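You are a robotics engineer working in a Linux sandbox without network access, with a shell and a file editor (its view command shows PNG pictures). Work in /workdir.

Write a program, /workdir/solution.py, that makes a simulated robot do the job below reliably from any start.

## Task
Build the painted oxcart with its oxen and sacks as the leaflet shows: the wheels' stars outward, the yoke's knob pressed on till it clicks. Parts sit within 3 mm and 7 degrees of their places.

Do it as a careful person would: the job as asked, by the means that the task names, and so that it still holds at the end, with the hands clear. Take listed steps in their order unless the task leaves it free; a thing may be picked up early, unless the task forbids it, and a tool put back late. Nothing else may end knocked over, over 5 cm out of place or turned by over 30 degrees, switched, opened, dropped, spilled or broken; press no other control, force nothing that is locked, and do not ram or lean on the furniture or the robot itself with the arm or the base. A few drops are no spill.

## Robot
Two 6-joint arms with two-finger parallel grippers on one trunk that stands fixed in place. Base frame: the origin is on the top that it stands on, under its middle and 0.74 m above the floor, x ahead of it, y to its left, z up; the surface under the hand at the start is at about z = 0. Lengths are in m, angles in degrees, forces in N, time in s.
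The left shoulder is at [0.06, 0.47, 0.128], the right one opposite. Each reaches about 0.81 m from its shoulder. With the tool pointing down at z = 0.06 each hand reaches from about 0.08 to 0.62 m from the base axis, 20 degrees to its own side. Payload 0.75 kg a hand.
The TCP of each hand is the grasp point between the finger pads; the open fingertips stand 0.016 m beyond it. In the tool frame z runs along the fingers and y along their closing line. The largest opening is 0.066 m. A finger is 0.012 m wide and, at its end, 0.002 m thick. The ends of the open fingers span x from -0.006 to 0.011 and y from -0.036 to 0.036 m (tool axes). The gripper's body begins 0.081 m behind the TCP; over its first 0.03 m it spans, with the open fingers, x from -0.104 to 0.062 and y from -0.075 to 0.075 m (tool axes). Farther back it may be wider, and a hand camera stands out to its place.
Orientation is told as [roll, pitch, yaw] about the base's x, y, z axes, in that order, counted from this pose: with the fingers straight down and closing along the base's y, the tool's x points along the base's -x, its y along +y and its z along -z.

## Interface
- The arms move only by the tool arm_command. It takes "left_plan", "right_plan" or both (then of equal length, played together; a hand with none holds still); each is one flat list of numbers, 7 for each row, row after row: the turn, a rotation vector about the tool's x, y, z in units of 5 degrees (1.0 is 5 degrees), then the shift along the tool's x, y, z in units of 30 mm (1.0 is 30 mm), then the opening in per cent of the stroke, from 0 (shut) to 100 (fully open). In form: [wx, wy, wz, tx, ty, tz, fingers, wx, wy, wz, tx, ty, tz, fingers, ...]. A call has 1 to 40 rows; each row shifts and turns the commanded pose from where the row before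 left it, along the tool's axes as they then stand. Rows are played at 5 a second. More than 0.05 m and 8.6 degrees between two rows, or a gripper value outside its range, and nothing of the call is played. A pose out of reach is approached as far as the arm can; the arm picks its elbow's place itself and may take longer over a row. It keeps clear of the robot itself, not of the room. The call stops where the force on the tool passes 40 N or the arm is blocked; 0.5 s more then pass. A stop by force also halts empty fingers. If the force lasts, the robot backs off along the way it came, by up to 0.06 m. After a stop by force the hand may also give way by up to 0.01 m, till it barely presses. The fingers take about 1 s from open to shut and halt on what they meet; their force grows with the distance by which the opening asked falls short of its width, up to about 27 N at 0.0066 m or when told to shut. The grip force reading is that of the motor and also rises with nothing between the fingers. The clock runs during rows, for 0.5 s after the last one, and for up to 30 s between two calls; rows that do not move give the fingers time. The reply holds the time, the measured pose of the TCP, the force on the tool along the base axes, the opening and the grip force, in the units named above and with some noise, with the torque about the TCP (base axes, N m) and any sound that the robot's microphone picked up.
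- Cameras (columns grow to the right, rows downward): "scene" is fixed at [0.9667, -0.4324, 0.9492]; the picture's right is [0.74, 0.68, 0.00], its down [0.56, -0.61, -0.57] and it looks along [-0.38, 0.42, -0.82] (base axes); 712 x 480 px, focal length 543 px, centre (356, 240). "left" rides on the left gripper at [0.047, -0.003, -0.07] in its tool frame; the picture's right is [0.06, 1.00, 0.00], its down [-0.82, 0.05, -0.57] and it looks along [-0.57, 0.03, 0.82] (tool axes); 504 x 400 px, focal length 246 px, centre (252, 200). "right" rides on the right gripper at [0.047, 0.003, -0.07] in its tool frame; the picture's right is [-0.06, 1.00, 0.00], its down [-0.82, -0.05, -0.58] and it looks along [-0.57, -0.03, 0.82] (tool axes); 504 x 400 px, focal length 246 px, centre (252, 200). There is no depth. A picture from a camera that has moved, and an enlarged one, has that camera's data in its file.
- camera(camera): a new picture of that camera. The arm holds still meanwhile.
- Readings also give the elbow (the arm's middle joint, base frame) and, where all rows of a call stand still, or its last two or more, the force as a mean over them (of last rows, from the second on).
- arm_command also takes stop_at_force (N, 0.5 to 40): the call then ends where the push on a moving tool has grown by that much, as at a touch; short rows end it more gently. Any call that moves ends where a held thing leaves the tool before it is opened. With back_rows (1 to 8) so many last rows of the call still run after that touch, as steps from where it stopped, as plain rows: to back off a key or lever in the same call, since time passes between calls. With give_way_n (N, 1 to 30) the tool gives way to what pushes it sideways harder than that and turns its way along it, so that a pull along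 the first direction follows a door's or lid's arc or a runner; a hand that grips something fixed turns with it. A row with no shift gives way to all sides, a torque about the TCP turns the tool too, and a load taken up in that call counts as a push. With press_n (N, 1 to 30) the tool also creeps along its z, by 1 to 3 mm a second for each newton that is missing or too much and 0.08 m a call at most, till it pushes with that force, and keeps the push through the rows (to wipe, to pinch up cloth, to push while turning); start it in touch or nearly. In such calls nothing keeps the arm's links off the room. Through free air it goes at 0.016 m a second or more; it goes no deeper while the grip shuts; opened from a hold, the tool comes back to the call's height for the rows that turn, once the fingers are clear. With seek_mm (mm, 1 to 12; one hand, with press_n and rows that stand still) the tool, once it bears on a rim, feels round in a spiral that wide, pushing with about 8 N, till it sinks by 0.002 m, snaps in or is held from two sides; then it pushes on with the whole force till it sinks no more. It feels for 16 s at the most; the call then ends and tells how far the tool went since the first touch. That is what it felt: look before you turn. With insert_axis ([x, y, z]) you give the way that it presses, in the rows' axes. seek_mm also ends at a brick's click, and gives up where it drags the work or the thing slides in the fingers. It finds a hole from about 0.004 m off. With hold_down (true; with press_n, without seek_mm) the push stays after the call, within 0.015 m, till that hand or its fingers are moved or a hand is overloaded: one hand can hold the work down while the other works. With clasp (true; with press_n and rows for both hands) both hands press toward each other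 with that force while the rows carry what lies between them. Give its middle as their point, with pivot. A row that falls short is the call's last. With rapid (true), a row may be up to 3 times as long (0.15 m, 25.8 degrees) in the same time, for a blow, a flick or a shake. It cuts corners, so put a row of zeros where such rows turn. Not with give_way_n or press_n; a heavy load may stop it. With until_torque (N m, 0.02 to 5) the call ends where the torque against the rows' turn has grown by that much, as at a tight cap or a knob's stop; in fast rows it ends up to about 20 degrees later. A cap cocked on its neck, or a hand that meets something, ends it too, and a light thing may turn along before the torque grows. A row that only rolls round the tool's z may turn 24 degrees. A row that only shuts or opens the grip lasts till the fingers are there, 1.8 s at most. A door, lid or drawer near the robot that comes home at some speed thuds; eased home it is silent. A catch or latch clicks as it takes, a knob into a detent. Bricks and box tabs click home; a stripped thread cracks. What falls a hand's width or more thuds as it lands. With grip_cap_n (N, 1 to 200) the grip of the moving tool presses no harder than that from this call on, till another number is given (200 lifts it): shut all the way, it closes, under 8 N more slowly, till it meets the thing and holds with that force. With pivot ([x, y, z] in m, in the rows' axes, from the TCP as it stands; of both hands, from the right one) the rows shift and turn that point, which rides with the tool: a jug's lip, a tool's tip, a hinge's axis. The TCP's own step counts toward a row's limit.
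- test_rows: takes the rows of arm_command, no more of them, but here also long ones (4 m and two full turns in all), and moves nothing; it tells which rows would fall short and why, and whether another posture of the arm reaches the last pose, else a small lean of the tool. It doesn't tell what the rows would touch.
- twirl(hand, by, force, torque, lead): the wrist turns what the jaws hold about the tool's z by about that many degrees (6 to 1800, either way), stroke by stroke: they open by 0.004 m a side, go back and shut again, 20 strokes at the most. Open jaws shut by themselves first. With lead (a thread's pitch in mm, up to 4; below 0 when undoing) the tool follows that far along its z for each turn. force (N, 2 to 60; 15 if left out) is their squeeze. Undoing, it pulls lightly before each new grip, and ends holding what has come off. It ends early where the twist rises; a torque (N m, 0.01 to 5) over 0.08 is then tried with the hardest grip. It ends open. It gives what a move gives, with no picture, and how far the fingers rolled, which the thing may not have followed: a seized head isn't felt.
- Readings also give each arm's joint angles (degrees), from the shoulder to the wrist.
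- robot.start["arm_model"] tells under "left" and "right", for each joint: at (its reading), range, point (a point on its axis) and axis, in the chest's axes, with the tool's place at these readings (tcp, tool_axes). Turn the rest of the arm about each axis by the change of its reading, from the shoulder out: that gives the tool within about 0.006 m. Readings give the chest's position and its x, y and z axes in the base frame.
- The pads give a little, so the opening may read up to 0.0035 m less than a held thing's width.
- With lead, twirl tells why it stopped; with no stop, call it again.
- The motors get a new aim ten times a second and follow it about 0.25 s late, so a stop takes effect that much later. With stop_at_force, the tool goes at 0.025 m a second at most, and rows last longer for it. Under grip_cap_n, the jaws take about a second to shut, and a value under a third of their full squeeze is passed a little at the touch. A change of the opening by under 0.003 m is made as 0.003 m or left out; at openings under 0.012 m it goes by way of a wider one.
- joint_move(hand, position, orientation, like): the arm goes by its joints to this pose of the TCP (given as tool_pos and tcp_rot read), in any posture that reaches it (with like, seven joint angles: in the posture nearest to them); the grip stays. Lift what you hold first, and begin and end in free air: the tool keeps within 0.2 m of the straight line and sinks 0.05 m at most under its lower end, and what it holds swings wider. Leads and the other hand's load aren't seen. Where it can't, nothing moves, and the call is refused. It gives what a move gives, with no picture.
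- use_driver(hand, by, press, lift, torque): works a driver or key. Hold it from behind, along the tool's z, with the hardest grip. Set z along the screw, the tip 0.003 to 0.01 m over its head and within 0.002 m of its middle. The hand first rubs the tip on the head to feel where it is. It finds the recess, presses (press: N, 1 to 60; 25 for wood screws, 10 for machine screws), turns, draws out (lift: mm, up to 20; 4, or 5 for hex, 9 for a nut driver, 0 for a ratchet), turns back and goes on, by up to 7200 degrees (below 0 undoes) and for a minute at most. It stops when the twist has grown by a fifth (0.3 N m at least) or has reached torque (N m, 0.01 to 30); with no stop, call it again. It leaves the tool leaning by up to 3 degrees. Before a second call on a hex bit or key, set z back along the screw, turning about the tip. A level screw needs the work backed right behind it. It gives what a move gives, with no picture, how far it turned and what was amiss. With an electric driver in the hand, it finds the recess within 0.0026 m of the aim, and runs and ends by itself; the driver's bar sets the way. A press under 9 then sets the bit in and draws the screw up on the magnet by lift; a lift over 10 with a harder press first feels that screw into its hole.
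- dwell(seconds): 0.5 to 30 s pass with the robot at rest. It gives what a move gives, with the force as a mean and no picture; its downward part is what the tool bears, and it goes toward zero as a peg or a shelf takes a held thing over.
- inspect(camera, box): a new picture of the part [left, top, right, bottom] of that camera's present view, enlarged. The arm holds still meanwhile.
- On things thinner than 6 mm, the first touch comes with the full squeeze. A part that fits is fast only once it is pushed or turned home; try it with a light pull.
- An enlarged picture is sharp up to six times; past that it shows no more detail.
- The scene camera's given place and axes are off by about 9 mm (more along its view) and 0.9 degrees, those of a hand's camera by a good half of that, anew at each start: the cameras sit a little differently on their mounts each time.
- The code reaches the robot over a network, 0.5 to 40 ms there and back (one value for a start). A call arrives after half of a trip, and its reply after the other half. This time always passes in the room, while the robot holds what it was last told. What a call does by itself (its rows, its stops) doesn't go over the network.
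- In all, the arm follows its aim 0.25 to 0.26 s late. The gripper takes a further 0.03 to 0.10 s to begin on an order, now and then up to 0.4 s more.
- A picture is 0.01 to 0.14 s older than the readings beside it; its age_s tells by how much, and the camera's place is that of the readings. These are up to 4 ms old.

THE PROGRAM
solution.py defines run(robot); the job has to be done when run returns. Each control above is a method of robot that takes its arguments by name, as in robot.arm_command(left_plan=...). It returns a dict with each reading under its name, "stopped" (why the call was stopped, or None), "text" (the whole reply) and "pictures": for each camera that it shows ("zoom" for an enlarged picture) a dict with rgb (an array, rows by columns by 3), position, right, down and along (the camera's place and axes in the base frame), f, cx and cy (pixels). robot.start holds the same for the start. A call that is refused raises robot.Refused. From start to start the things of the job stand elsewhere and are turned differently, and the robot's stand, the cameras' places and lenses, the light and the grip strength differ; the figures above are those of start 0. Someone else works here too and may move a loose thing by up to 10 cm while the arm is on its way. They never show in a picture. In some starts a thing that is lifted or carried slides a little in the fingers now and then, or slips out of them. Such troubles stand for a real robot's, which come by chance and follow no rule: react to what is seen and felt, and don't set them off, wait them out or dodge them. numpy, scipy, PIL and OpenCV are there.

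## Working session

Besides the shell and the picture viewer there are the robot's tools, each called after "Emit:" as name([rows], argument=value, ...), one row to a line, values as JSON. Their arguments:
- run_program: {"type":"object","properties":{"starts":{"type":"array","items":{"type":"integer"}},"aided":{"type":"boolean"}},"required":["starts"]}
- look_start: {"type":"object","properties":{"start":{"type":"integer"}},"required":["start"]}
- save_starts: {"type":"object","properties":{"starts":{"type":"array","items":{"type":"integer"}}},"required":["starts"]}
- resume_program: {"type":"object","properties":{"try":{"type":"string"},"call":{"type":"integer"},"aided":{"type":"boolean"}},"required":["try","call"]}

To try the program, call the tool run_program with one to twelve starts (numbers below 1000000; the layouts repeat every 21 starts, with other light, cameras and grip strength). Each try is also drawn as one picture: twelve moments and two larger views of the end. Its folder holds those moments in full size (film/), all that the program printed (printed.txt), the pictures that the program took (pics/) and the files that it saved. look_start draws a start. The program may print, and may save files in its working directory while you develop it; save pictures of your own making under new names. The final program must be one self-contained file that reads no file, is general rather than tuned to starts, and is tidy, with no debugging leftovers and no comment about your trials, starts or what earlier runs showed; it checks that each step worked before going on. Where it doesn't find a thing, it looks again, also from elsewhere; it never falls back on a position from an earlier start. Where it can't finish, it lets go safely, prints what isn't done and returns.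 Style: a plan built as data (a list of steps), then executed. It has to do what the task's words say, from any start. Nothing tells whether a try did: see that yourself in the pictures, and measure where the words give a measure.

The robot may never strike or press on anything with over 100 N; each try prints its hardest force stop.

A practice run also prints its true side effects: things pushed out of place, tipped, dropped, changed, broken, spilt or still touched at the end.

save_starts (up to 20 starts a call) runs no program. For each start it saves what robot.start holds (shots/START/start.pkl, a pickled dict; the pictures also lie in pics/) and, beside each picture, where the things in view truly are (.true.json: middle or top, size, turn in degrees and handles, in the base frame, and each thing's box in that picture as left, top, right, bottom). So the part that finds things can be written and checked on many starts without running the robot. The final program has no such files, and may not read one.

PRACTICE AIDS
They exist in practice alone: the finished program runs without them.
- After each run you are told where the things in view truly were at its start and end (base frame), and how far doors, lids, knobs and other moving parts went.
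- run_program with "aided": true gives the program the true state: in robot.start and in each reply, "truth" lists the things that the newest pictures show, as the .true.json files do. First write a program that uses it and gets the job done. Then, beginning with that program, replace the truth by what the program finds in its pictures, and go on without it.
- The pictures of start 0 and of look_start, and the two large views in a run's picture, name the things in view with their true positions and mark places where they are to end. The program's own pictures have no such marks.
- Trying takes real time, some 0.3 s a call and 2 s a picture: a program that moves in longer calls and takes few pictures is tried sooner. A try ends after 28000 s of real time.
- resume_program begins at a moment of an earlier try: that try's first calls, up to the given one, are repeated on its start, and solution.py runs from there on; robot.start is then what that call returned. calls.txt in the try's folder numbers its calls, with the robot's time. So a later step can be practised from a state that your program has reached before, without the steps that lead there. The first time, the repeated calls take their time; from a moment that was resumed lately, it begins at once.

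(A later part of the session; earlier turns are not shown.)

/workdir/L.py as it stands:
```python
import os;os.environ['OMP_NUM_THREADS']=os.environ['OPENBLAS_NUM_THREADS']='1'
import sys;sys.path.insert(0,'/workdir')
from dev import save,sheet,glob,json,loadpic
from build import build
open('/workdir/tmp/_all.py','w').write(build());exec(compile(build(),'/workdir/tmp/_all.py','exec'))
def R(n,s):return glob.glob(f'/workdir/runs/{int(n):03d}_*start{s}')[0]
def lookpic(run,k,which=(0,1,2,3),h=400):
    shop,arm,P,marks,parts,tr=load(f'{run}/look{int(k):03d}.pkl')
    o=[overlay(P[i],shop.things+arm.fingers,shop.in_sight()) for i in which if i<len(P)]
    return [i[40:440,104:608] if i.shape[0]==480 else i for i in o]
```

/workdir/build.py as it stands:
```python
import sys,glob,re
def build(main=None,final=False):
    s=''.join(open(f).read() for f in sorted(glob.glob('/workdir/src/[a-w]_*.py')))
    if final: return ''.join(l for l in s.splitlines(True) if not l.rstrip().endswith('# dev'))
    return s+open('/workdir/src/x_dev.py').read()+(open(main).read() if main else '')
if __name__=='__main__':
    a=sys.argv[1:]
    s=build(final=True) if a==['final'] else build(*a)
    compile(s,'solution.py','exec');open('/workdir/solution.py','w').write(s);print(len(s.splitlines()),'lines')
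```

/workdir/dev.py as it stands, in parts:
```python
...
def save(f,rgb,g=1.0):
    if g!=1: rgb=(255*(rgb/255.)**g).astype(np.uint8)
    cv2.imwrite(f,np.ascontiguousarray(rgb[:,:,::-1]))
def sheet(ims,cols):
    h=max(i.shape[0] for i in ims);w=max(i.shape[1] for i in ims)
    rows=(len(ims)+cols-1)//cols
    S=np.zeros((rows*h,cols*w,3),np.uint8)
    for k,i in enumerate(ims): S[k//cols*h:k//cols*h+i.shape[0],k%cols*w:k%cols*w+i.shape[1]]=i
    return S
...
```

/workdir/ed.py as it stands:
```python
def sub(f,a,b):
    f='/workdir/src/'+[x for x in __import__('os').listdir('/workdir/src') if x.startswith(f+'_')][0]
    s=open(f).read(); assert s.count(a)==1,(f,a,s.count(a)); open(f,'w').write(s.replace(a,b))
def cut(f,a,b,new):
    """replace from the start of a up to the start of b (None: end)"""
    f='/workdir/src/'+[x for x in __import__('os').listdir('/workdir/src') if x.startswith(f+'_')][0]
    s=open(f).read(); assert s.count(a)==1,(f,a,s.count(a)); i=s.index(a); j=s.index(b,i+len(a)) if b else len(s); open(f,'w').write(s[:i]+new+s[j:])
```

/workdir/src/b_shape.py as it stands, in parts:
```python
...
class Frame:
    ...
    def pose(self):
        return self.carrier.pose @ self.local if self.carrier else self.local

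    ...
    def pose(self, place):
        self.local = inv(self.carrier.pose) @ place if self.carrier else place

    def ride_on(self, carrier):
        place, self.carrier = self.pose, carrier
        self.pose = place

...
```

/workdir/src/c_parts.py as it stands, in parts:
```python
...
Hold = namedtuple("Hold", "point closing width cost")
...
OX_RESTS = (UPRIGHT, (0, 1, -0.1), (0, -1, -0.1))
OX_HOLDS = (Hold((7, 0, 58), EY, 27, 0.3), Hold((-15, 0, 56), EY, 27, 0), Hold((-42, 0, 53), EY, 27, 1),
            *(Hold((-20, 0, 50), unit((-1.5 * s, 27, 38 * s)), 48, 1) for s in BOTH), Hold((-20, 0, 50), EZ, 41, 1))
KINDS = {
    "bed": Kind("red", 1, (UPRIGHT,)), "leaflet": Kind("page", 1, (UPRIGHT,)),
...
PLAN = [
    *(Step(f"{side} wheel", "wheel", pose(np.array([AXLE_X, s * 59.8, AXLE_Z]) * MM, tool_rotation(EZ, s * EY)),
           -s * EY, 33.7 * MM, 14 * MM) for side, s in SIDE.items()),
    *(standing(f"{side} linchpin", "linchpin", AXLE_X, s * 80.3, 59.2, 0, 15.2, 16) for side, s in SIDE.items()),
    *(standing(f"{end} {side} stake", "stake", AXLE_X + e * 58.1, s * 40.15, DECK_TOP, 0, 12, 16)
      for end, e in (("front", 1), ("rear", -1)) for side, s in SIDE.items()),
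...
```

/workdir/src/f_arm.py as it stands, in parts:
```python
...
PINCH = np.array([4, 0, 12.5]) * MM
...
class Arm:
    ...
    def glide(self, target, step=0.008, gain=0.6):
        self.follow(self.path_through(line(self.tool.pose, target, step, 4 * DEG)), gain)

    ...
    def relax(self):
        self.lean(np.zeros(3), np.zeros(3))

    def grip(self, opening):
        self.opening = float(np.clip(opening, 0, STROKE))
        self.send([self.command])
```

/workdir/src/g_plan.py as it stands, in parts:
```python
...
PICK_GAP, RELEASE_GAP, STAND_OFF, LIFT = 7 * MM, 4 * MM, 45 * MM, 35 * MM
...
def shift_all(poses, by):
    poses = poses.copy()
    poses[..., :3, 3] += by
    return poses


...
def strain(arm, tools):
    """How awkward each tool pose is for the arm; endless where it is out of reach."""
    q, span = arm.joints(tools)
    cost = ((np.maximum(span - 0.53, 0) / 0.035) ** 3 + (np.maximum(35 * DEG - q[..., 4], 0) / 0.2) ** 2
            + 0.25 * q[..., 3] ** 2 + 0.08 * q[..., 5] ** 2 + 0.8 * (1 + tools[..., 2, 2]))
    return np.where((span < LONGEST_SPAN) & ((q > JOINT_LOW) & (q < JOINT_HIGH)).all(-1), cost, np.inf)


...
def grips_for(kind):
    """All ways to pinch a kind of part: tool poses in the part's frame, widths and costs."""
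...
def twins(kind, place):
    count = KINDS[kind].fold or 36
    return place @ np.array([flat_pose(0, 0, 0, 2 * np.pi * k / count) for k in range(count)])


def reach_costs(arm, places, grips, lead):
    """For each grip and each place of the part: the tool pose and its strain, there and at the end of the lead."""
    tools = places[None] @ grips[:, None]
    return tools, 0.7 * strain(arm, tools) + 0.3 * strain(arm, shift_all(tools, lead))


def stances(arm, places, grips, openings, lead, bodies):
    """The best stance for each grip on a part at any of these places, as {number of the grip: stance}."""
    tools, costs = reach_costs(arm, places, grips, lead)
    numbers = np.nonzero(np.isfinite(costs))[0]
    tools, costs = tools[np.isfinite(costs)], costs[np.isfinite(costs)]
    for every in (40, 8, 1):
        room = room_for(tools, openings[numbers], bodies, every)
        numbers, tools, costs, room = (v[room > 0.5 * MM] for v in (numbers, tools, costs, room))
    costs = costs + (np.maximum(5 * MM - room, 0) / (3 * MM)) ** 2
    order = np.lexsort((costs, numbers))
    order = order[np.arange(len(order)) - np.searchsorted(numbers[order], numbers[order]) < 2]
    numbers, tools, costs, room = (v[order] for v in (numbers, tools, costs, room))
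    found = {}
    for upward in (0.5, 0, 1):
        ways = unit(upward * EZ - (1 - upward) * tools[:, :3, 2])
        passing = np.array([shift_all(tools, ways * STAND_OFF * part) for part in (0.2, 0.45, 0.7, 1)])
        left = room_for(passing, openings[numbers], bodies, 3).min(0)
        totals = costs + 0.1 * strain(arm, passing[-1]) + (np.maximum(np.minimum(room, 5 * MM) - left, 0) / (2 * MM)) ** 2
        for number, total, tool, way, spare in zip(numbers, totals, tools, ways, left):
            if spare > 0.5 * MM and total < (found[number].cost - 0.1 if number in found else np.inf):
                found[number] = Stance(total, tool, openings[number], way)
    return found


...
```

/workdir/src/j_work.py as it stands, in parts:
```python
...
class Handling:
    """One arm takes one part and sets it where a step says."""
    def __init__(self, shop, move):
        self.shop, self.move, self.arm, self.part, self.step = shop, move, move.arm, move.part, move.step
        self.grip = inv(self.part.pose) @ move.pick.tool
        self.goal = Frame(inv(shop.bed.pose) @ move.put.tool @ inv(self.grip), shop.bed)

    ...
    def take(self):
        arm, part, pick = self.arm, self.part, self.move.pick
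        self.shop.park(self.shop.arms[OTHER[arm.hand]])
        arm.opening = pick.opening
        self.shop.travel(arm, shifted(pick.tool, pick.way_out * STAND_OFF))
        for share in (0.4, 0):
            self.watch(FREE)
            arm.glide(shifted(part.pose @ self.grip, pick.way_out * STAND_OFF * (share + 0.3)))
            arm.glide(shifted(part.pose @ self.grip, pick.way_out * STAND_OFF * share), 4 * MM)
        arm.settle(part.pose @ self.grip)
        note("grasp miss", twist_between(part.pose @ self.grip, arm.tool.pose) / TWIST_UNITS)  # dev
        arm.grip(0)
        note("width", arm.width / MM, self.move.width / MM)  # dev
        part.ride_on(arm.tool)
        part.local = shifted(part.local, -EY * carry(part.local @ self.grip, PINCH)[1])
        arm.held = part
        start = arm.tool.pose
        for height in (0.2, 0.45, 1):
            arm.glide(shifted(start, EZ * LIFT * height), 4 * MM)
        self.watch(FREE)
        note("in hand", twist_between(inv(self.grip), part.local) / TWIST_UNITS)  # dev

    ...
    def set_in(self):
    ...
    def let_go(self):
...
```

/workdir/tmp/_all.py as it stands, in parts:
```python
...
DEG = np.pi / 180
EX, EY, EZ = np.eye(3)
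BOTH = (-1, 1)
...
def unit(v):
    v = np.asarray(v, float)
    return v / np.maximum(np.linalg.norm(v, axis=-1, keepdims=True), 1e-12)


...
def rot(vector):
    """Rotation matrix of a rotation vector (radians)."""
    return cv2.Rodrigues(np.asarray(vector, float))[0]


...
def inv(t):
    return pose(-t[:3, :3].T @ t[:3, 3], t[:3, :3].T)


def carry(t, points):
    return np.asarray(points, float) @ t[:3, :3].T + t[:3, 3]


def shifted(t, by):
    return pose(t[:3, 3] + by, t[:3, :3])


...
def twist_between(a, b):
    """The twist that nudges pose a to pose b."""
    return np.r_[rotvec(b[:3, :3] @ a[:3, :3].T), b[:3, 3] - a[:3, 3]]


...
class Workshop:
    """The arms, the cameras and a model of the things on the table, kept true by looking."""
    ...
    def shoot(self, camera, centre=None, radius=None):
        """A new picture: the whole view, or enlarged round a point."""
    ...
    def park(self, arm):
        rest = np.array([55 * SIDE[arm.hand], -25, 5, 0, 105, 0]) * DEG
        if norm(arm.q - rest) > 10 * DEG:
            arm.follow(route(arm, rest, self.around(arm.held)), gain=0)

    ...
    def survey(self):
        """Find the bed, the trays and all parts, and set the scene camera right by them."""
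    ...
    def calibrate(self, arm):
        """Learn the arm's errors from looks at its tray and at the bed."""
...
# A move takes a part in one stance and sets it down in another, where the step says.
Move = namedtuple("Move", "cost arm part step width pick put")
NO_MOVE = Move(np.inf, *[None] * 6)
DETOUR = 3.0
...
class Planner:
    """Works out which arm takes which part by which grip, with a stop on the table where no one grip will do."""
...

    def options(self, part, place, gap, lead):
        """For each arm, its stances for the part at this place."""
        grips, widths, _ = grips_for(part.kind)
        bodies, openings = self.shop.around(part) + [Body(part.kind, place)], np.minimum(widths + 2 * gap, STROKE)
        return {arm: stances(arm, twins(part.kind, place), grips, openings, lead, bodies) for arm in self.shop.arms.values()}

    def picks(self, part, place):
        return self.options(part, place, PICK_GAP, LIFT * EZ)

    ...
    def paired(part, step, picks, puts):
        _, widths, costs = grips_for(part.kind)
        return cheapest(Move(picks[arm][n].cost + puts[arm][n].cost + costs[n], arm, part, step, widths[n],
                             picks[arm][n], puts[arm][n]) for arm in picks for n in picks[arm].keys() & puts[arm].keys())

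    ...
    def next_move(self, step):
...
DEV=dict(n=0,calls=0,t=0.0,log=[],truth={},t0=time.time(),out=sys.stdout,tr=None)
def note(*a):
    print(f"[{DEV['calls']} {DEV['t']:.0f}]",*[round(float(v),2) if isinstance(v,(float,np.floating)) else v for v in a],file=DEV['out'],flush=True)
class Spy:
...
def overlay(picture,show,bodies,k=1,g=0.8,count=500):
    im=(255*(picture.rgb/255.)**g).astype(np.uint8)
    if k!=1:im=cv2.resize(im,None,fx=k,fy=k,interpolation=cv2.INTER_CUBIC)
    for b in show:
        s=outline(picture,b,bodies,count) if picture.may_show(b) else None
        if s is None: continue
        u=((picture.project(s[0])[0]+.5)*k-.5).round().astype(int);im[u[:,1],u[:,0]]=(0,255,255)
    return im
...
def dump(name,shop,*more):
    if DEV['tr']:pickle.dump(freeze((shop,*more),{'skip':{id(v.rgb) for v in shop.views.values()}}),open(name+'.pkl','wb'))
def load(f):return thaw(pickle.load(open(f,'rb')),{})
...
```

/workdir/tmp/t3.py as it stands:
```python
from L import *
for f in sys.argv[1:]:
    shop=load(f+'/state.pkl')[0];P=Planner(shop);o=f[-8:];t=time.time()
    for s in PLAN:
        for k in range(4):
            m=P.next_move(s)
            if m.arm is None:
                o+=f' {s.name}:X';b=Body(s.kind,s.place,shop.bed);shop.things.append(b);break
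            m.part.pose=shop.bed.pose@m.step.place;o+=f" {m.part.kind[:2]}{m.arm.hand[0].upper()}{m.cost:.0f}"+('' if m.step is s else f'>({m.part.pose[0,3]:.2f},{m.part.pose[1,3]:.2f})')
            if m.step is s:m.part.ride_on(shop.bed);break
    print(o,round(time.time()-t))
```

View /workdir/tmp/m1.png

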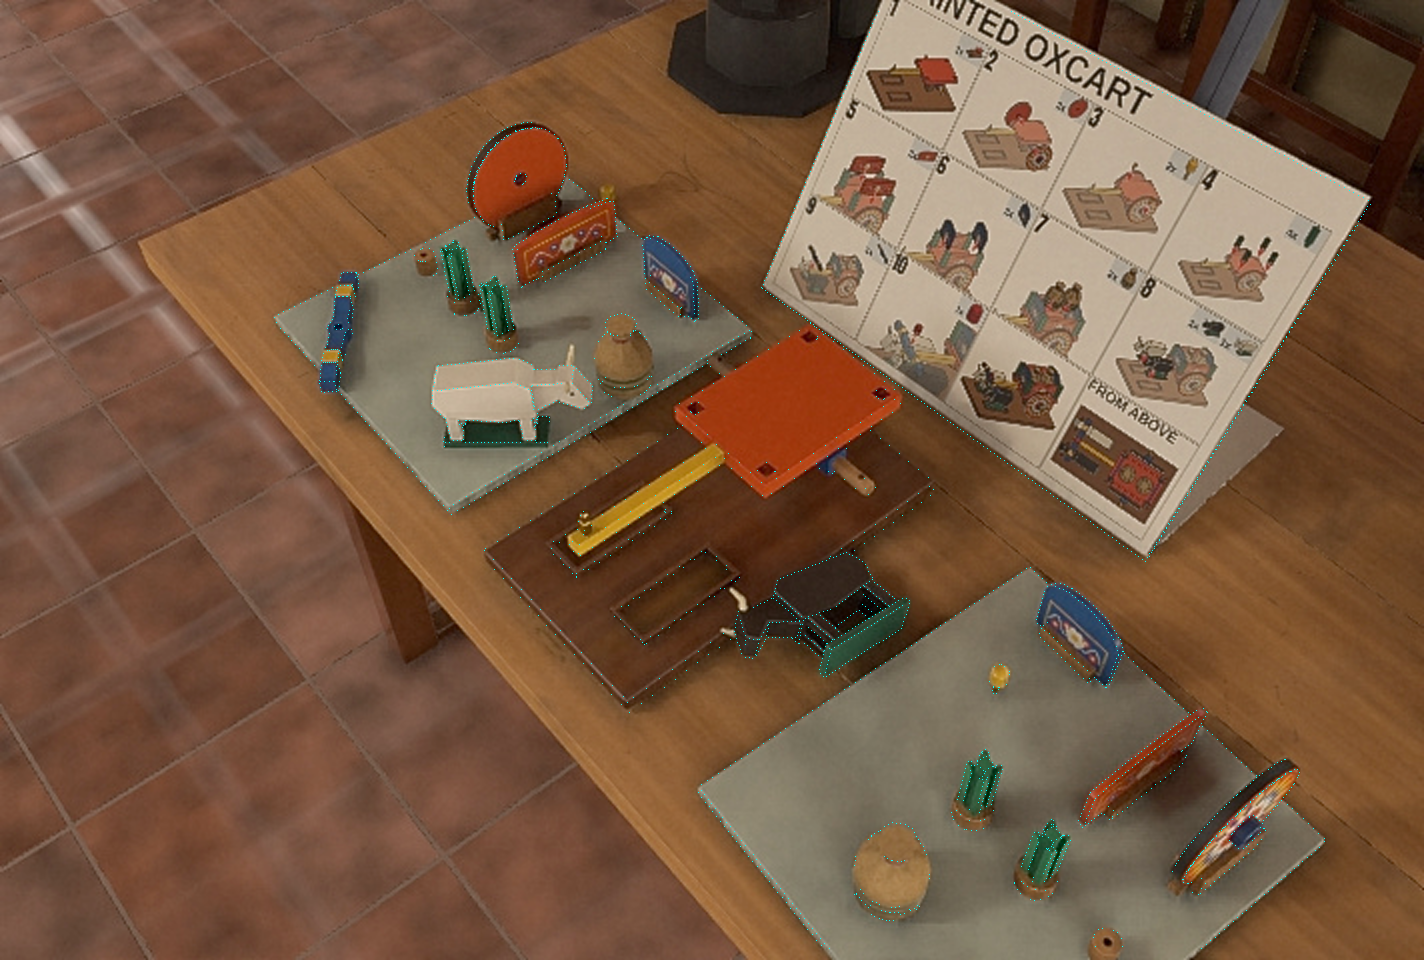

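```bash
cd /workdir && ./py - <<'EOF'
from ed import *
cut('c','OX_HOLDS =','KINDS = {','''OX_HOLDS = (*(Hold((x, 0, z), unit((0, 1, lean)), 27, cost + 3 * abs(lean))
              for x, z, cost in ((7, 58, 0.3), (-15, 56, 0), (-42, 53, 1)) for lean in (0, -0.1, 0.1)),
            *(Hold((-20, 0, 50), unit((-1.5 * s, 27, 38 * s)), 48, 1) for s in BOTH),
            *(Hold((-20, 7 * s, 50), unit((0, lean, 1)), 41, 1) for s in BOTH for lean in (-0.1, 0.1)))
''')
cut('g','def reach_costs','    numbers = np.nonzero','''def stances(arm, places, grips, openings, lead, bodies, askew=(0,)):
    """The best stance for each grip on a part at any of these places, as {number of the grip: stance}.

    The part has to be moved by lead from there. The jaws may stand askew by the given angles: they turn it straight.
    """
    exact, tools, costs = places[None] @ grips[:, None] @ pose(PINCH), [], []
    for angle in askew:
        tool = exact.copy()
        tool[..., :3, :3] = rot(EZ * angle * DEG) @ exact[..., :3, :3]
        tools.append(tool @ pose(-PINCH))
        costs.append(0.7 * strain(arm, tools[-1]) + 0.3 * strain(arm, shift_all(tools[-1], lead)) + (angle / 16) ** 2)
    tools, costs = np.concatenate(tools, 1), np.concatenate(costs, 1)
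''')
sub('i','def options(self, part, place, gap, lead):','def options(self, part, place, gap, lead, askew=(0,)):')
sub('i','''        return {arm: stances(arm, twins(part.kind, place), grips, openings, lead, bodies) for arm in self.shop.arms.values()}''','''        return {arm: stances(arm, twins(part.kind, place), grips, openings, lead, bodies, askew)
                for arm in self.shop.arms.values()}''')
sub('i','''        return self.options(part, place, PICK_GAP, LIFT * EZ)''','''        turns_freely = part.kind in ("white ox", "black ox", "yoke")
        return self.options(part, place, PICK_GAP, LIFT * EZ, (0, -10, 10, -20, 20) if turns_freely else (0,))''')
sub('i','"cost arm part step width pick put")','"cost arm part step grip width pick put")')
sub('i','[None] * 6','[None] * 7')
sub('i','_, widths, costs = grips_for(part.kind)','grips, widths, costs = grips_for(part.kind)')
sub('i','arm, part, step, widths[n],','arm, part, step, grips[n], widths[n],')
sub('j','@ move.put.tool @ inv(self.grip), shop.bed)','@ move.put.tool @ inv(move.grip), shop.bed)')
sub('j','''        part.ride_on(arm.tool)
        part.local = shifted(part.local, -EY * carry(part.local @ self.grip, PINCH)[1])
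''','''        miss = carry(inv(arm.tool.pose) @ part.pose @ self.grip, PINCH) - PINCH
        part.carrier, part.local = arm.tool, shifted(inv(self.move.grip), miss * [1, 0, 1])
''')
s=open('src/j_work.py').read().replace('twist_between(inv(self.grip),','twist_between(inv(self.move.grip),');open('src/j_work.py','w').write(s)
EOF
./py tmp/t3.py runs/010*
cat > tmp/e6.py <<'EOF'
def run(robot):
    import traceback
    robot=Spy(robot);shop=Workshop(robot)
    for arm in shop.arms.values():
        arm.glide(shifted(arm.tool.pose,[0,0,max(0.0,.31-arm.tool.pose[2,3])]),.03,0);shop.park(arm)
    shop.survey()
    for arm in shop.arms.values():
        shop.calibrate(arm);shop.park(arm)
    dump('state',shop,shop.shoot('scene',shop.bed.middle,.36),DEV['truth']);P=Planner(shop)
    for s in PLAN:
        for k in range(3):
            m=P.next_move(s);dump(f"at{DEV['calls']}",shop)
            if m.arm is None:note('NO MOVE',s.name);break
            note('STEP',s.name,m.step.name,m.part.kind,m.arm.hand,m.cost,'z',m.put.tool[:3,2],'x',m.put.tool[:3,0]);H=Handling(shop,m)
            try:
                H.take();H.set_in();H.let_go()
                if m.step is s:m.part.ride_on(shop.bed);break
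            except Trouble as e:
                note('TROUBLE',e);arm=m.arm;arm.relax();arm.grip(m.pick.opening);arm.glide(shifted(arm.tool.pose,m.put.way_out*.05));arm.held=None;shop.things.remove(m.part);break
    for arm in shop.arms.values():shop.park(arm)
    dump('end',shop,shop.shoot('scene',shop.bed.middle,.16));note('end',time.time()-DEV['t0'])
EOF
python3 build.py tmp/e6.py
```

```text
0_start0 saL4>(0.45,0.25) whL0 whR1 liL1 liR1 stL1 stR1 stL0 stR0 siL1 siR2 gaL2 gaR1 saL3 saR3 whR5 blL5 yoke:X knL4 10
_start13 whL2 right wheel:X liR2 liL5 stR2 stL1 stR4 rear right stake:X left side:X siL7 gaR8 rear gate:X saL4 saR5 whR4 blL6 yoR1 knL1 29
0_start3 left wheel:X whR0 liL0 right linchpin:X stL2 stR1 stL0 stR0 siL2 siR1 gaR3 gaL1 saR3 saL3 whR5>(0.30,-0.40) whR3 black ox:X yoke:X knL6 10
1568 lines
```

Emit:
run_program(starts=[4,7,8], aided=true)

```text
start 4: the program ran to its end; ended at 1504 s after 1588 calls; force stops 0; side effects: none; picture: runs/011_start4/film.png
truly, at the start (base frame, m): oxcart bed middle [0.476, 0.036, 0.056], turned 87.0 degrees; oxcart wheel middle [0.399, -0.365, 0.061], turned -88.0 degrees; linchpin middle [0.337, -0.318, 0.025], turned -94.0 degrees; grooved stake middle [0.5, -0.296, 0.045], turned 93.0 degrees; grooved stake middle [0.497, -0.236, 0.045], turned 93.0 degrees; cart side middle [0.395, -0.291, 0.034], turned -177.0 degrees; cart gate middle [0.35, -0.194, 0.04], turned 93.0 degrees; toy coffee sack middle [0.436, -0.209, 0.044], turned 37.0 degrees; white ox middle [0.573, -0.159, 0.05], turned -169.0 degrees; oxcart wheel middle [0.408, 0.457, 0.061], turned -83.0 degrees; linchpin middle [0.635, 0.279, 0.025], turned -167.0 degrees; grooved stake middle [0.521, 0.407, 0.045],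 turned 97.0 degrees; grooved stake middle [0.528, 0.348, 0.045], turned 97.0 degrees; cart side middle [0.418, 0.384, 0.034], turned -173.0 degrees; cart gate middle [0.39, 0.28, 0.04], turned 97.0 degrees; toy coffee sack middle [0.464, 0.317, 0.044], turned 94.0 degrees
truly, at the end (base frame, m): oxcart bed middle [0.48, 0.042, 0.056], turned 88.0 degrees; oxcart wheel middle [0.403, -0.019, 0.068], turned 178.0 degrees; linchpin middle [0.402, -0.035, 0.074], turned -79.0 degrees; grooved stake middle [0.345, 0.006, 0.112], turned 179.0 degrees; grooved stake middle [0.461, 0.002, 0.112], turned 89.0 degrees; cart side middle [0.403, 0.004, 0.116], turned -2.0 degrees; cart gate middle [0.346, 0.047, 0.122], turned 88.0 degrees; toy coffee sack middle [0.376, 0.048, 0.126], turned 132.0 degrees; white ox middle [0.316, -0.49, 0.019], turned -66.0 degrees; grooved stake middle [0.464, 0.082, 0.112], turned 88.0 degrees; grooved stake middle [0.348, 0.086, 0.112], turned -2.0 degrees; cart side middle [0.405, 0.084, 0.116], turned 178.0 degrees; cart gate middle [0.462, 0.042, 0.122], turned 88.0 degrees; toy coffee sack middle [0.431, 0.043, 0.126], turned 79.0 degrees; black ox middle [0.569, 0.078, 0.057], turned 88.0 degrees; ox yoke middle [0.418, -0.207, 0.019], turned 120.0 degrees

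start 7: the program ran to its end; ended at 1681 s after 1837 calls; force stops 0; side effects: none; picture: runs/011_start7/film.png
truly, at the start (base frame, m): oxcart bed middle [0.489, 0.018, 0.056], turned 88.0 degrees; oxcart wheel middle [0.411, -0.419, 0.061], turned -87.0 degrees; linchpin middle [0.543, -0.338, 0.025], turned 61.0 degrees; grooved stake middle [0.512, -0.349, 0.045], turned 93.0 degrees; grooved stake middle [0.509, -0.29, 0.045], turned 93.0 degrees; cart side middle [0.407, -0.345, 0.034], turned -177.0 degrees; cart gate middle [0.361, -0.248, 0.04], turned 93.0 degrees; toy coffee sack middle [0.427, -0.207, 0.044], turned -43.0 degrees; white ox middle [0.609, -0.178, 0.05], turned -166.0 degrees; oxcart wheel middle [0.407, 0.387, 0.061], turned -85.0 degrees; linchpin middle [0.612, 0.387, 0.025], turned -145.0 degrees; grooved stake middle [0.519, 0.337, 0.045], turned 97.0 degrees; grooved stake middle [0.526, 0.278, 0.045], turned 97.0 degrees; cart side middle [0.416, 0.314, 0.034], turned -173.0 degrees; cart gate middle [0.389, 0.21, 0.04], turned 97.0 degrees; toy coffee sack middle [0.626, 0.292, 0.044], turned 18.0 degrees
truly, at the end (base frame, m): oxcart bed middle [0.504, 0.018, 0.056], turned 87.0 degrees; grooved stake middle [0.484, -0.021, 0.112], turned -94.0 degrees; grooved stake middle [0.369, -0.014, 0.112], turned 177.0 degrees; cart side middle [0.426, -0.025, 0.116], turned -12.0 degrees; cart gate middle [0.371, 0.025, 0.122], turned 88.0 degrees; toy coffee sack middle [0.456, 0.019, 0.126], turned -169.0 degrees; white ox middle [0.571, -0.119, 0.033], turned -103.0 degrees; oxcart wheel middle [0.433, 0.086, 0.068], turned -3.0 degrees; linchpin middle [0.434, 0.102, 0.074], turned 150.0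 degrees; grooved stake middle [0.373, 0.066, 0.112], turned -3.0 degrees; grooved stake middle [0.489, 0.059, 0.112], turned 85.0 degrees; cart side middle [0.43, 0.063, 0.116], turned 177.0 degrees; cart gate middle [0.487, 0.018, 0.122], turned 87.0 degrees; toy coffee sack middle [0.404, 0.023, 0.126], turned -34.0 degrees; black ox middle [0.325, 0.409, 0.025], turned -87.0 degrees; ox yoke middle [0.584, -0.416, 0.019], turned -19.0 degrees

start 8: the program crashed; ended at 1513 s after 1716 calls; force stops 2, the hardest at 40 N; side effects: cart stake1 on the floor; cart gate0 on the floor; cart pin1 on the floor; picture: runs/011_start8/film.png
truly, at the start (base frame, m): oxcart bed middle [0.435, 0.067, 0.056], turned -91.0 degrees; oxcart wheel middle [0.368, -0.356, 0.061], turned -93.0 degrees; grooved stake middle [0.473, -0.292, 0.045], turned 90.0 degrees; grooved stake middle [0.472, -0.232, 0.045], turned 90.0 degrees; cart side middle [0.368, -0.283, 0.034], turned -180.0 degrees; cart gate middle [0.327, -0.183, 0.04], turned 90.0 degrees; toy coffee sack middle [0.408, -0.211, 0.044], turned 103.0 degrees; white ox middle [0.504, -0.117, 0.05], turned 31.0 degrees; oxcart wheel middle [0.364, 0.459, 0.061], turned -87.0 degrees; linchpin middle [0.415, 0.495, 0.015], turned -20.0 degrees; grooved stake middle [0.47, 0.397, 0.045], turned 91.0 degrees; grooved stake middle [0.471, 0.337, 0.045], turned 91.0 degrees; cart side middle [0.365, 0.385, 0.034], turned -179.0 degrees; cart gate middle [0.327, 0.285, 0.04], turned 91.0 degrees; toy coffee sack middle [0.419, 0.215, 0.044], turned -59.0 degrees; black ox middle [0.541, 0.263, 0.05], turned 91.0 degrees
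truly, at the end (base frame, m): oxcart bed middle [0.443, 0.043, 0.056], turned -100.0 degrees; oxcart wheel middle [0.506, -0.036, 0.068], turned 172.0 degrees; linchpin middle [0.434, -0.33, 0.023], turned 104.0 degrees; grooved stake middle [0.622, -0.059, 0.008], turned -38.0 degrees; grooved stake middle [0.773, -0.11, -0.732], turned 92.0 degrees; cart side middle [0.37, -0.281, 0.034], turned -179.0 degrees; cart gate middle [0.576, -0.368, -0.737], turned 38.0 degrees; toy coffee sack middle [0.6, 0.19, 0.023], turned 155.0 degrees; white ox middle [0.333, -0.122, 0.024], turned -56.0 degrees; oxcart wheel middle [0.514, 0.192, 0.009], turned -84.0 degrees; linchpin middle [0.848, -0.132, -0.734], turned -120.0 degrees; grooved stake middle [0.506, 0.108, 0.024], turned 112.0 degrees; grooved stake middle [0.439, 0.11, 0.024], turned 139.0 degrees; cart side middle [0.51, -0.002, 0.095], turned -3.0 degrees; cart gate middle [0.431, 0.165, 0.011], turned 87.0 degrees; toy coffee sack middle [0.514, 0.036, 0.116], turned 57.0 degrees
Traceback (most recent call last):
  File "solution.py", line 1567, in run
    for arm in shop.arms.values():shop.park(arm)
                                  ~~~~~~~~~^^^^^
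  File "solution.py", line 1170, in park
    arm.follow(route(arm, rest, self.around(arm.held)), gain=0)
    ~~~~~~~~~~^^^^^^^^^^^^^^^^^^^^^^^^^^^^^^^^^^^^^^^^^^^^^^^^^
  File "solution.py", line 954, in follow
    self.send([arm_frames(self.shoulder, q)[0] for q in commands])
    ~~~~~~~~~^^^^^^^^^^^^^^^^^^^^^^^^^^^^^^^^^^^^^^^^^^^^^^^^^^^^^
  File "solution.py", line 942, in send
    raise Trouble(f"the {self.hand} arm was stopped: {reply['stopped']}")
<run_path>.Trouble: the left arm was stopped: stopped in row 5 (left hand): the force on the tool passed its limit at 40 N (the readings are from after the stop); the commanded pose is now the measured one
```

```bash
cd /workdir; grep -v -e '  feed' -e spot -e look runs/011_start4/out.txt | sed 's/  */ /g' | cut -c1-150 | tail -n +5
```

```text
[91 112] STEP left wheel left wheel wheel left 0.27 z [-0. 0. -1.] x [-1. 0.05 0. ]
[108 127] grasp miss [ 0.21 0.36 -0.32 -1.44 0.24 -1.49]
[109 128] width 7.3 8.0
[116 132] in hand [-0.36 -0. -0.38 -1.4 0.44 -1.16]
[144 155] try 0 -1.37 [ 0.15 -0.01 0.1 ] in hand [ 0.35 -0. -0.44 -1.24 -0.1 -1.49]
[153 161] left at [ 0.24 -0.2 0.08 0.32 -1.07 0.22]
[153 161] STEP right wheel right wheel wheel right 0.56 z [ 0.5 -0.03 -0.87] x [-0.86 0.05 -0.5 ]
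[167 181] grasp miss [-0.16 -0.35 -0.12 0.37 0.21 -0.23]
[168 182] width 7.2 8.0
[175 186] in hand [-0.07 -0. -0.49 0.08 -0.03 -1.53]
[210 218] try 0 0.65 [ 1.31 -0.07 1.83] in hand [ 0.15 0. -0.15 0.19 -0.02 -2.8 ]
[219 224] left at [ 0.86 0.06 -0.68 1.47 -0.43 1.43]
[219 224] STEP left linchpin left linchpin linchpin left 0.62 z [-0.03 -0.5 -0.87] x [ 0.05 0.86 -0.5 ]
[236 250] grasp miss [ 0.07 -0.09 0.2 0.58 -0.06 -0.32]
[237 251] width 11.0 12.0
[244 255] in hand [ 0.71 -1.88 -0.41 0.5 -0.21 -0.6 ]
[272 275] try 0 -1.12 [ 0.07 -1.43 -0. ] in hand [-1.26 -0.18 0.71 0.1 0.41 1.35]
[281 282] left at [ 0.23 -4.05 0.05 0.72 -0.24 0.13]
[281 282] STEP right linchpin right linchpin linchpin right 0.84 z [ 0.08 0.33 -0.94] x [-0.22 -0.91 -0.34]
[295 302] grasp miss [ 0.03 0.28 -0.19 -0.39 -0.81 0.36]
[296 303] width 10.9 12.0
[303 307] in hand [ 4.56 -0.84 -1.66 -0.48 -1.82 0.01]
[333 333] try 0 2.23 [ 0.7 -1.2 0. ] in hand [-0.54 0.71 0.2 0.62 0.22 -1.65]
[343 341] try 1 2.0 [ 1.3 -1.44 0. ] in hand [-0.52 2.05 0.19 1.06 0.23 -1.89]
[353 348] try 2 1.3 [ 0.86 -0.94 0. ] in hand [-0.88 2.99 0.32 1.57 0.32 -2.74]
[362 354] left at [-1.61 5.4 -0.17 -0.94 -0.39 0.09]
[362 354] STEP front left stake front left stake stake left 0.64 z [ 0.34 -0.02 -0.94] x [-0.94 0.05 -0.34]
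[380 379] grasp miss [-0.16 -0.1 0.2 0.93 -0.48 1.22]
[381 380] width 15.1 16.0
[388 383] in hand [-0.41 -0.29 -0.21 1.89 0.2 0.58]
[413 403] try 0 3.76 [ 0.29 -0.31 0. ] in hand [-0.47 1.25 0.12 2.67 0.2 0.35]
[424 411] try 1 4.36 [ 0.23 -0.86 -0. ] in hand [-0.33 1.4 0.27 2.66 0.13 0.39]
[432 416] try 2 10.65 [ 0.22 -0.94 -0. ] in hand [-0.29 1.31 0.24 2.83 0.08 0.29]
[453 434] try 3 -0.3 [ 0.34 -0.91 -0. ] in hand [-0.33 2.35 0.19 3.16 0.08 0.15]
[462 440] left at [ 0.05 0.13 -0.26 0.33 -0.89 -0.27]
[462 440] STEP front right stake front right stake stake right 1.26 z [ 0.04 0.64 -0.77] x [-0.04 -0.76 -0.64]
[479 466] grasp miss [-0.11 -0.16 0.41 -0.61 -0.17 0.16]
[480 468] width 15.1 16.0
[487 471] in hand [-0.21 -3.92 -0.21 -4.57 -0.03 0.58]
[518 497] try 0 1.81 [ 0.71 -1.08 -0. ] in hand [-0.34 -4.83 0.8 -3.93 0.23 -2.38]
[527 504] try 1 2.04 [ 1.11 -1.24 -0. ] in hand [-0.71 -4.34 1.08 -3.77 0.42 -2.83]
[537 511] try 2 1.92 [ 1.01 -1.08 -0. ] in hand [-0.82 -4.26 1.01 -3.67 0.46 -2.6 ]
[546 518] try 3 2.35 [ 0.97 -1.02 -0. ] in hand [-0.93 -3.85 1.11 -3.54 0.52 -2.6 ]
[555 524] try 4 1.95 [ 0.95 -1.14 -0. ] in hand [-0.56 -4.31 0.78 -3.68 0.3 -2.63]
[565 531] try 5 2.01 [ 0.85 -0.97 -0. ] in hand [-1.12 -3.21 1.22 -3.29 0.61 -3.15]
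[574 538] try 6 1.87 [ 1. -0.76 -0. ] in hand [-0.91 -2.48 1.2 -3.02 0.51 -3.09]
[586 547] try 7 1.88 [ 0.91 -0.87 -0. ] in hand [-1.07 -2.69 0.53 -2.98 0.5 -3.24]
[595 553] try 8 3.12 [ 0.9 -0.99 -0. ] in hand [-1.3 -1.33 0.67 -2.63 0.57 -3.45]
[605 561] try 9 2.04 [ 0.81 -1.05 -0. ] in hand [-1.42 -1.38 0.55 -2.6 0.61 -3.72]
[615 569] try 10 2.07 [ 0.84 -1.02 -0. ] in hand [-1.13 -0.99 1.09 -2.6 0.58 -3.71]
[628 579] try 11 2.24 [ 1.37 -1.1 -0. ] in hand [-0.86 -0.64 1.48 -2.34 0.55 -4.09]
[629 581] TROUBLE the stake doesn't go in
[632 584] STEP rear left stake rear left stake stake left 0.25 z [ 0. 0. -1.] x [0.04 1. 0. ]
[650 609] grasp miss [-0.01 0.15 -0.23 -1.94 -0.25 -0.52]
[651 610] width 15.1 16.0
[658 614] in hand [-0.1 -0.8 -0.21 -1.76 0.03 -1.56]
[689 638] try 0 -0.92 [ 0.63 -0.21 0. ] in hand [-0.07 -0.17 0.16 -1.21 -0.04 -1.46]
[698 644] left at [ 0.31 0.14 0.08 0.54 0.03 -0.74]
[698 644] STEP rear right stake rear right stake stake right 0.39 z [ 0.01 0.34 -0.94] x [-0.03 -0.94 -0.34]
[713 668] grasp miss [-0.26 0.28 -0. -0.29 -0.32 -0.14]
[714 668] width 15.1 16.0
[721 672] in hand [ 0.09 -0.53 0.55 -0.72 0.04 -0.92]
[741 686] try 0 12.98 [1.53 0.24 0. ] in hand [-0.33 -0.31 0.64 -1.04 0.13 0.39]
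[755 698] try 1 1.02 [ 0.62 -0.29 0. ] in hand [-0.4 -0.18 0.45 -0.93 0.19 0.31]
[764 705] left at [ 0.1 0.11 -0.09 0.42 -0.29 0.02]
[764 705] STEP left side left side side left 0.51 z [ 0.34 -0.01 -0.94] x [-0.94 0.03 -0.34]
[782 730] grasp miss [-0.05 0.1 -0.18 -0.8 0.26 -0.03]
[783 731] width 3.9 4.6
[790 734] in hand [-0.4 -0.45 -0.35 -0.57 0.53 0.52]
[812 752] try 0 49.93 [1.07 0.51 0. ] in hand [-0.84 -0.97 -0.26 0.95 1.02 3.04]
[839 777] try 1 0.04 [2.84 0.71 0. ] in hand [-1.82 1.05 -0.47 -1.33 1.39 2.84]
[848 783] left at [ 0.61 0.8 -0.21 2.91 -0.18 0.94]
[848 783] STEP right side right side side right 2.02 z [ 0.77 -0.03 -0.64] x [-0.64 0.02 -0.77]
[865 810] grasp miss [-0.09 0.22 0.11 -0.44 -0.43 -0.78]
[866 811] width 3.8 4.6
[873 814] in hand [-0.37 -2.45 -0.68 -0.62 0.76 -2.88]
[912 853] try 0 1.09 [0.02 0.16 0. ] in hand [ 0.45 0.12 0.41 1.56 0.42 -0.62]
[921 860] left at [ 1.18 -0.86 0.1 -1.34 1.34 5.6 ]
[921 860] STEP front gate front gate gate left 1.44 z [-0.02 -0.64 -0.77] x [ 0.03 0.77 -0.64]
[937 886] grasp miss [-0.06 -0.04 -0.11 0.09 -0.57 -0.27]
[938 887] width 3.8 4.6
[945 891] in hand [ 0.19 1.19 0.01 0.07 -0.15 -0.5 ]
[996 939] try 0 0.72 [0.08 0.87 0. ] in hand [-0.25 1.58 0.81 0.42 0.55 -0.58]
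[1005 946] left at [-0.52 -0.43 -0.06 0.32 -1.54 0.51]
[1005 946] STEP rear gate rear gate gate right 1.02 z [ 0.02 0.5 -0.87] x [-0.03 -0.87 -0.5 ]
[1019 968] grasp miss [-0.16 0.05 -0.07 0.5 0.7 0.49]
[1020 969] width 3.8 4.6
[1027 973] in hand [ 0.11 -1.58 0.08 -0.44 -0.03 -0.48]
[1057 1000] try 0 1.22 [0.95 0.47 0. ] in hand [ 0.37 -1.58 0.21 0.2 -0.67 0.25]
[1066 1006] left at [ 0.96 -0.12 -0.03 1.32 0.04 1.6 ]
[1066 1006] STEP front sack front sack sack left 2.79 z [ 0.23 -0.44 -0.87] x [-0.41 0.77 -0.5 ]
[1082 1031] grasp miss [ 0.23 -0.46 -0.06 0.42 -0.28 -0.46]
[1083 1032] width 22.1 18.0
[1090 1036] in hand [ 0.12 0.31 -0.07 0.67 -0.66 -0.82]
[1115 1056] try 0 1.01 [ 1.17 -1.63 -0. ] in hand [ 0.66 1.8 -0.37 2.69 -1.02 -2.08]
[1124 1063] left at [-1.03 -1.32 0.07 1.61 -1.77 1.02]
[1124 1063] STEP rear sack rear sack sack right 3.22 z [ 0.57 0.3 -0.77] x [0.68 0.36 0.64]
[1143 1092] grasp miss [ 0.06 0.07 0.05 -0.25 -0.18 -0.47]
[1144 1093] width 22.3 18.0
[1151 1097] in hand [ 0.41 -1. 0.34 0.7 -0.97 -0.97]
[1175 1117] try 0 1.53 [1.89 1.67 0. ] in hand [ 0.84 -0.16 0.72 0.98 -1.37 1.02]
[1184 1124] try 1 1.84 [0.42 0.53 0. ] in hand [ 0.94 -0.66 0.8 0.63 -1.46 0.62]
[1193 1130] try 2 1.85 [0.26 1.04 0. ] in hand [ 0.95 -1.84 0.79 -0.32 -1.54 -0.13]
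[1203 1138] try 3 1.67 [1.29 0.74 0. ] in hand [ 0.67 -2.46 0.53 -1.05 -1.17 -0.68]
[1212 1145] try 4 1.6 [0.2 2.41 0. ] in hand [ 1.16 -2.51 0.97 -1.01 -1.87 -0.89]
[1221 1152] try 5 1.76 [1.29 1.35 0. ] in hand [ 0.9 -2.56 0.74 -1.45 -1.48 -0.95]
[1230 1158] try 6 1.72 [0.02 1.11 0. ] in hand [ 1.12 -3.26 0.92 -1.94 -1.94 -1.39]
[1239 1165] try 7 1.75 [0.7 1.14 0. ] in hand [ 0.43 -3.68 0.3 -2.42 -0.99 -1.91]
[1247 1170] try 8 1.92 [1.62 1.99 0. ] in hand [ 0.2 -3.77 0.1 -2.24 -0.48 -2.09]
[1256 1177] try 9 1.53 [2.27 1.5 0. ] in hand [ 0.08 -4.01 -0.02 -2.37 -0.37 -1.95]
[1265 1184] try 10 1.41 [0.59 3.32 0. ] in hand [ 0.44 -3.29 0.32 -1.98 -0.96 -1.51]
[1274 1191] left at [ 1.01 -1.52 0.23 0.65 3.3 1.05]
[1274 1191] STEP white ox a stop on the table white ox right 4.78 z [-0.04 0.65 -0.76] x [-0.2 0.74 0.64]
[1291 1215] grasp miss [ 0.25 -0.14 0.39 -0.19 0.6 -0.25]
[1292 1216] width 27.2 27.0
[1299 1220] in hand [-3.5 -1.16 -4.09 -0.49 5.41 -1.74]
[1320 1236] try 0 1.19 [-1.03 1.57 -0. ] in hand [-3.08 1.28 -3.18 1.73 4.13 -2.55]
[1329 1242] left at [ 0.27 0.1 0.21 -1. 1.36 1. ]
[1329 1242] STEP white ox white ox white ox right 2.81 z [ 0.2 0.78 -0.59] x [-0.98 0.16 -0.13]
[1344 1256] grasp miss [-0.22 0.03 -0.25 0.51 0.46 -0.02]
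[1345 1257] width 47.9 48.0
[1352 1262] TROUBLE the white ox isn't where it should be
[1355 1266] STEP black ox a stop on the table black ox left 3.95 z [-0.25 0.43 -0.87] x [-0.43 0.75 0.5 ]
[1369 1285] grasp miss [ 0.26 0.02 0.12 0.55 -0.15 0.12]
[1370 1286] width 27.1 27.0
[1377 1290] in hand [-0.08 -0.25 -0.04 -0.69 0.21 -1.53]
[1397 1307] try 0 -0.66 [ 1.35 -2.62 0. ] in hand [ 0.05 -5.34 -0.34 -4.69 0.09 -3.56]
[1406 1313] left at [-0.95 -0.7 0.23 1.96 -2.42 -1.55]
[1406 1313] STEP black ox black ox black ox left 3.01 z [-0.03 -0.8 -0.61] x [-1. 0.05 -0.03]
[1419 1326] grasp miss [ 0.06 -0.28 0.04 0.16 -0.1 -0.01]
[1420 1328] width 48.8 48.0
[1427 1332] in hand [ 0.32 0.08 0.04 0.82 -0.66 -0.19]
[1452 1351] try 0 0.8 [ 0.97 -1.13 0. ] in hand [ 0.01 0.52 0.31 0.66 -0.41 1.34]
[1461 1357] left at [-0.65 -0.44 -0.44 0.81 -1.63 0.93]
[1461 1357] STEP yoke a stop on the table yoke right 12.49 z [-0.09 0.15 -0.98] x [ 0.49 -0.85 -0.17]
[1477 1383] grasp miss [ 0.07 0.16 -0.09 -0.02 0.18 0.48]
[1478 1384] width 11.9 13.0
[1485 1388] in hand [-0.34 0.03 -0.15 0.44 0.19 0.57]
[1505 1400] try 0 -0.62 [0.05 1.06 0. ] in hand [ 0.03 -0.07 -0.13 0.22 0.08 0.78]
[1514 1407] left at [ 0.19 -0.7 -0.09 0.56 1.32 -0.28]
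[1514 1407] STEP yoke yoke yoke left 10.54 z [-0.03 -0.87 -0.5 ] x [ 0.02 0.5 -0.87]
[1523 1434] HEARD stopped in row 9 (left hand): the arm was blocked (upper arm on something outside); the commanded pose is now the measured one []
[1523 1434] TROUBLE the left arm was stopped: stopped in row 9 (left hand): the arm was blocked (upper arm on something outside); the commanded pose i
[1526 1438] STEP knob knob knob left 2.44 z [ 0.71 -0.29 -0.64] x [-0.6 0.24 -0.77]
[1541 1457] grasp miss [-0.24 0.13 -0.25 0.12 -0.11 0.92]
[1542 1458] width 14.8 15.3
[1549 1462] in hand [ 0.36 -1.06 -0.43 1.89 -0.25 0.85]
[1577 1488] try 0 1.26 [0.63 0.07 0. ] in hand [-1.23 -3.42 1.34 1.31 1.51 1.09]
[1586 1494] left at [ 0.42 -2.51 0.27 1.06 -0.11 1.76]
[1588 1504] end 2090.13
```

```bash
cd /workdir && cat > sm.py <<'EOF'
import sys,glob,re
# condensed log: sm.py RUN [starts]
for d in sorted(glob.glob(f'/workdir/runs/{int(sys.argv[1]):03d}_*')):
    if sys.argv[2:] and d.split('start')[-1] not in sys.argv[2:]:continue
    o='== '+d.split('/')[-1]
    for l in open(d+'/out.txt'):
        m=re.match(r'\[(\d+) (\d+)\] (.*)',l)
        if not m:continue
        c,t,x=m.groups();x=re.sub(r' +',' ',x).replace('[ ','[');num=lambda s:[float(v) for v in re.findall(r'-?\d+\.?\d*(?:e-?\d+)?',s)]
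        if x.startswith('look'):lk=x.split()[0][4:]
        elif x.startswith('STEP'):o+=f"\n{c} L{lk} "+x[5:].split(' z ')[0].replace('a stop on the table','STOP')+':'
        elif x.startswith('try'):o+=f" {num(x)[1]:.1f}"
        elif x.startswith('left at'):v=num(x);o+=f" => {max(map(abs,v[:3])):.0f}d {v[3]:.1f} {v[4]:.1f} {v[5]:.1f}"
        elif x.split()[0] in('TROUBLE','NO','HEARD','end','!'):o+=f" <{c} L{lk} {x[:75]}>"
    print(o)
EOF
./py sm.py 11 7 8; ./py - <<'EOF'
from L import *
o=[]
for n in (4,7):
    shop,p=load(R(11,n)+'/end.pkl');o.append(overlay(p,[],[]))
save('tmp/m1.png',sheet(o,2))
EOF
```

```text
== 011_start7
95 L10 left wheel left wheel wheel left 0.3: -0.2 => 0d 0.5 0.7 0.7
153 L17 right wheel right wheel wheel right 0.42: -0.8 => 1d 0.4 1.5 1.5
213 L24 left linchpin left linchpin linchpin left 0.83: 4.6 1.7 1.7 1.7 1.1 => 3d -0.3 1.0 2.8
315 L35 right linchpin right linchpin linchpin right 0.39: 0.9 => 3d 0.6 -0.8 3.0
380 L42 front left stake front left stake stake left 0.85: 11.3 0.2 => 0d 0.3 0.8 -0.1
448 L50 front right stake front right stake stake right 1.27: 11.9 0.2 => 1d 0.2 0.9 0.4
526 L58 rear left stake rear left stake stake left 0.3: 0.7 => 0d 0.6 0.2 -0.7
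583 L65 rear right stake rear right stake stake right 0.39: 0.6 => 1d 0.5 1.2 0.9
645 L72 left side left side side left 0.83: 2.6 2.6 2.2 3.0 2.5 1.4 => 4d 0.6 -4.0 1.3
764 L84 right side right side side right 1.24: 24.1 25.0 24.4 24.5 24.6 24.5 24.1 25.0 25.2 24.8 25.4 25.8 <941 L101 TROUBLE the side doesn't go in>
944 L101 front gate front gate gate left 2.22: 4.3 4.7 4.8 5.0 4.9 5.0 4.9 5.5 5.8 6.5 5.9 6.3 <1121 L118 TROUBLE the gate doesn't go in>
1124 L118 rear gate rear gate gate right 0.9: 21.4 21.5 22.4 22.6 22.5 22.1 21.6 20.7 20.3 19.7 18.5 16.8 <1290 L135 TROUBLE the gate doesn't go in>
1293 L135 front sack front sack sack right 1.36: 4.0 1.9 1.8 2.0 1.9 2.0 1.8 1.7 1.6 1.8 1.2 => 1d -0.9 -0.4 2.2
1436 L152 rear sack rear sack sack left 1.8: <1477 L157 TROUBLE the sack isn't where it should be>
1480 L157 white ox STOP white ox right 5.74: 1.1 => 0d -0.1 -0.4 0.3
1536 L164 white ox white ox white ox right 2.82: 7.0 4.3 8.5 <1595 L172 HEARD stopped in row 4 (right hand): the held thing left the tool; the comm> <1595 L172 TROUBLE the right arm was stopped: stopped in row 4 (right hand): the held >
1598 L172 black ox STOP black ox left 4.4: -0.5 => 0d 0.3 1.2 -0.2
1653 L179 black ox black ox black ox left 3.05: <1677 L182 TROUBLE the black ox isn't where it should be> <1680 L182 NO MOVE yoke>
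1680 L182 knob knob knob left 5.28: 7.3 4.0 3.9 3.3 3.1 3.4 3.4 3.5 3.4 3.4 3.3 3.3 <1831 L199 TROUBLE the knob doesn't go in> <1837 L199 end 2981.68>
== 011_start8
100 L10 left wheel left wheel wheel right 1.29: 32.5 -2.1 => 0d -1.1 -1.7 0.7
176 L18 right wheel right wheel wheel left 0.34: 34.2 31.9 5.3 2.6 -0.4 => 6d -7.6 2.8 -2.8
322 L29 left linchpin STOP linchpin left 5.46: 1.0 => 4d -1.0 -1.7 3.7
373 L36 left linchpin left linchpin linchpin right 3.45: <406 L40 TROUBLE the linchpin isn't where it should be> <409 L40 HEARD None ['heard: thud']> <409 L40 NO MOVE right linchpin>
409 L40 front left stake front left stake stake left 1.32: 13.3 13.8 13.7 13.8 13.8 13.3 13.7 13.6 13.6 12.1 12.6 12.0 <556 L57 TROUBLE the stake doesn't go in>
559 L57 front right stake front right stake stake left 0.43: -0.6 <619 L64 TROUBLE the stake isn't where it should be>
622 L64 rear left stake STOP stake right 7.05: -0.1 => 2d -2.1 -1.6 -0.1
675 L71 rear left stake rear left stake stake left 5.16: 12.5 12.4 12.3 12.1 12.2 12.1 11.8 12.1 12.4 12.2 11.9 11.9 <829 L88 TROUBLE the stake doesn't go in>
832 L88 rear right stake STOP stake right 4.88: -0.9 => 1d -1.3 -1.8 -1.9
886 L95 rear right stake STOP stake right 4.46: -0.3 => 0d -0.7 -0.3 -1.3
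943 L102 rear right stake rear right stake stake left 5.2: -5.8 <997 L109 TROUBLE the stake isn't where it should be>
1000 L109 left side left side side left 2.62: 2.9 3.0 3.0 3.5 3.3 3.2 2.8 2.8 2.8 2.4 2.6 2.5 <1167 L126 TROUBLE the side doesn't go in> <1170 L126 NO MOVE right side>
1170 L126 front gate front gate gate left 1.16: 17.4 16.5 16.7 1.2 <1266 L136 TROUBLE the gate isn't where it should be>
1269 L136 rear gate rear gate gate left 4.5: 64.3 11.5 1.7 -0.8 => 2d 0.8 -3.4 0.3
1359 L146 front sack front sack sack left 0.83: 18.5 17.8 18.4 18.3 17.9 17.5 <1457 L158 TROUBLE the sack isn't where it should be>
1460 L158 rear sack rear sack sack right 2.83: <1503 L163 TROUBLE the sack isn't where it should be> <1505 L163 HEARD None ['heard: thud']> <1506 L163 HEARD None ['heard: thud, thud']>
1506 L163 white ox STOP white ox right 4.36: 0.6 => 1d 0.1 1.9 -1.0
1562 L170 white ox white ox white ox left 2.27: <1570 L171 TROUBLE the white ox isn't where it should be>
1573 L171 black ox black ox black ox left 2.69: 8.2 8.1 8.0 7.5 8.0 8.0 7.8 7.9 7.8 7.7 7.6 7.4 <1708 L188 TROUBLE the black ox doesn't go in> <1711 L188 NO MOVE yoke>
1711 L188 knob knob knob left 0.15: <1712 L188 HEARD stopped in row 7 (left hand): the force on the tool passed its limit > <1712 L188 TROUBLE the left arm was stopped: stopped in row 7 (left hand): the force o> <1716 L188 HEARD stopped in row 5 (left hand): the force on the tool passed its limit >
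```

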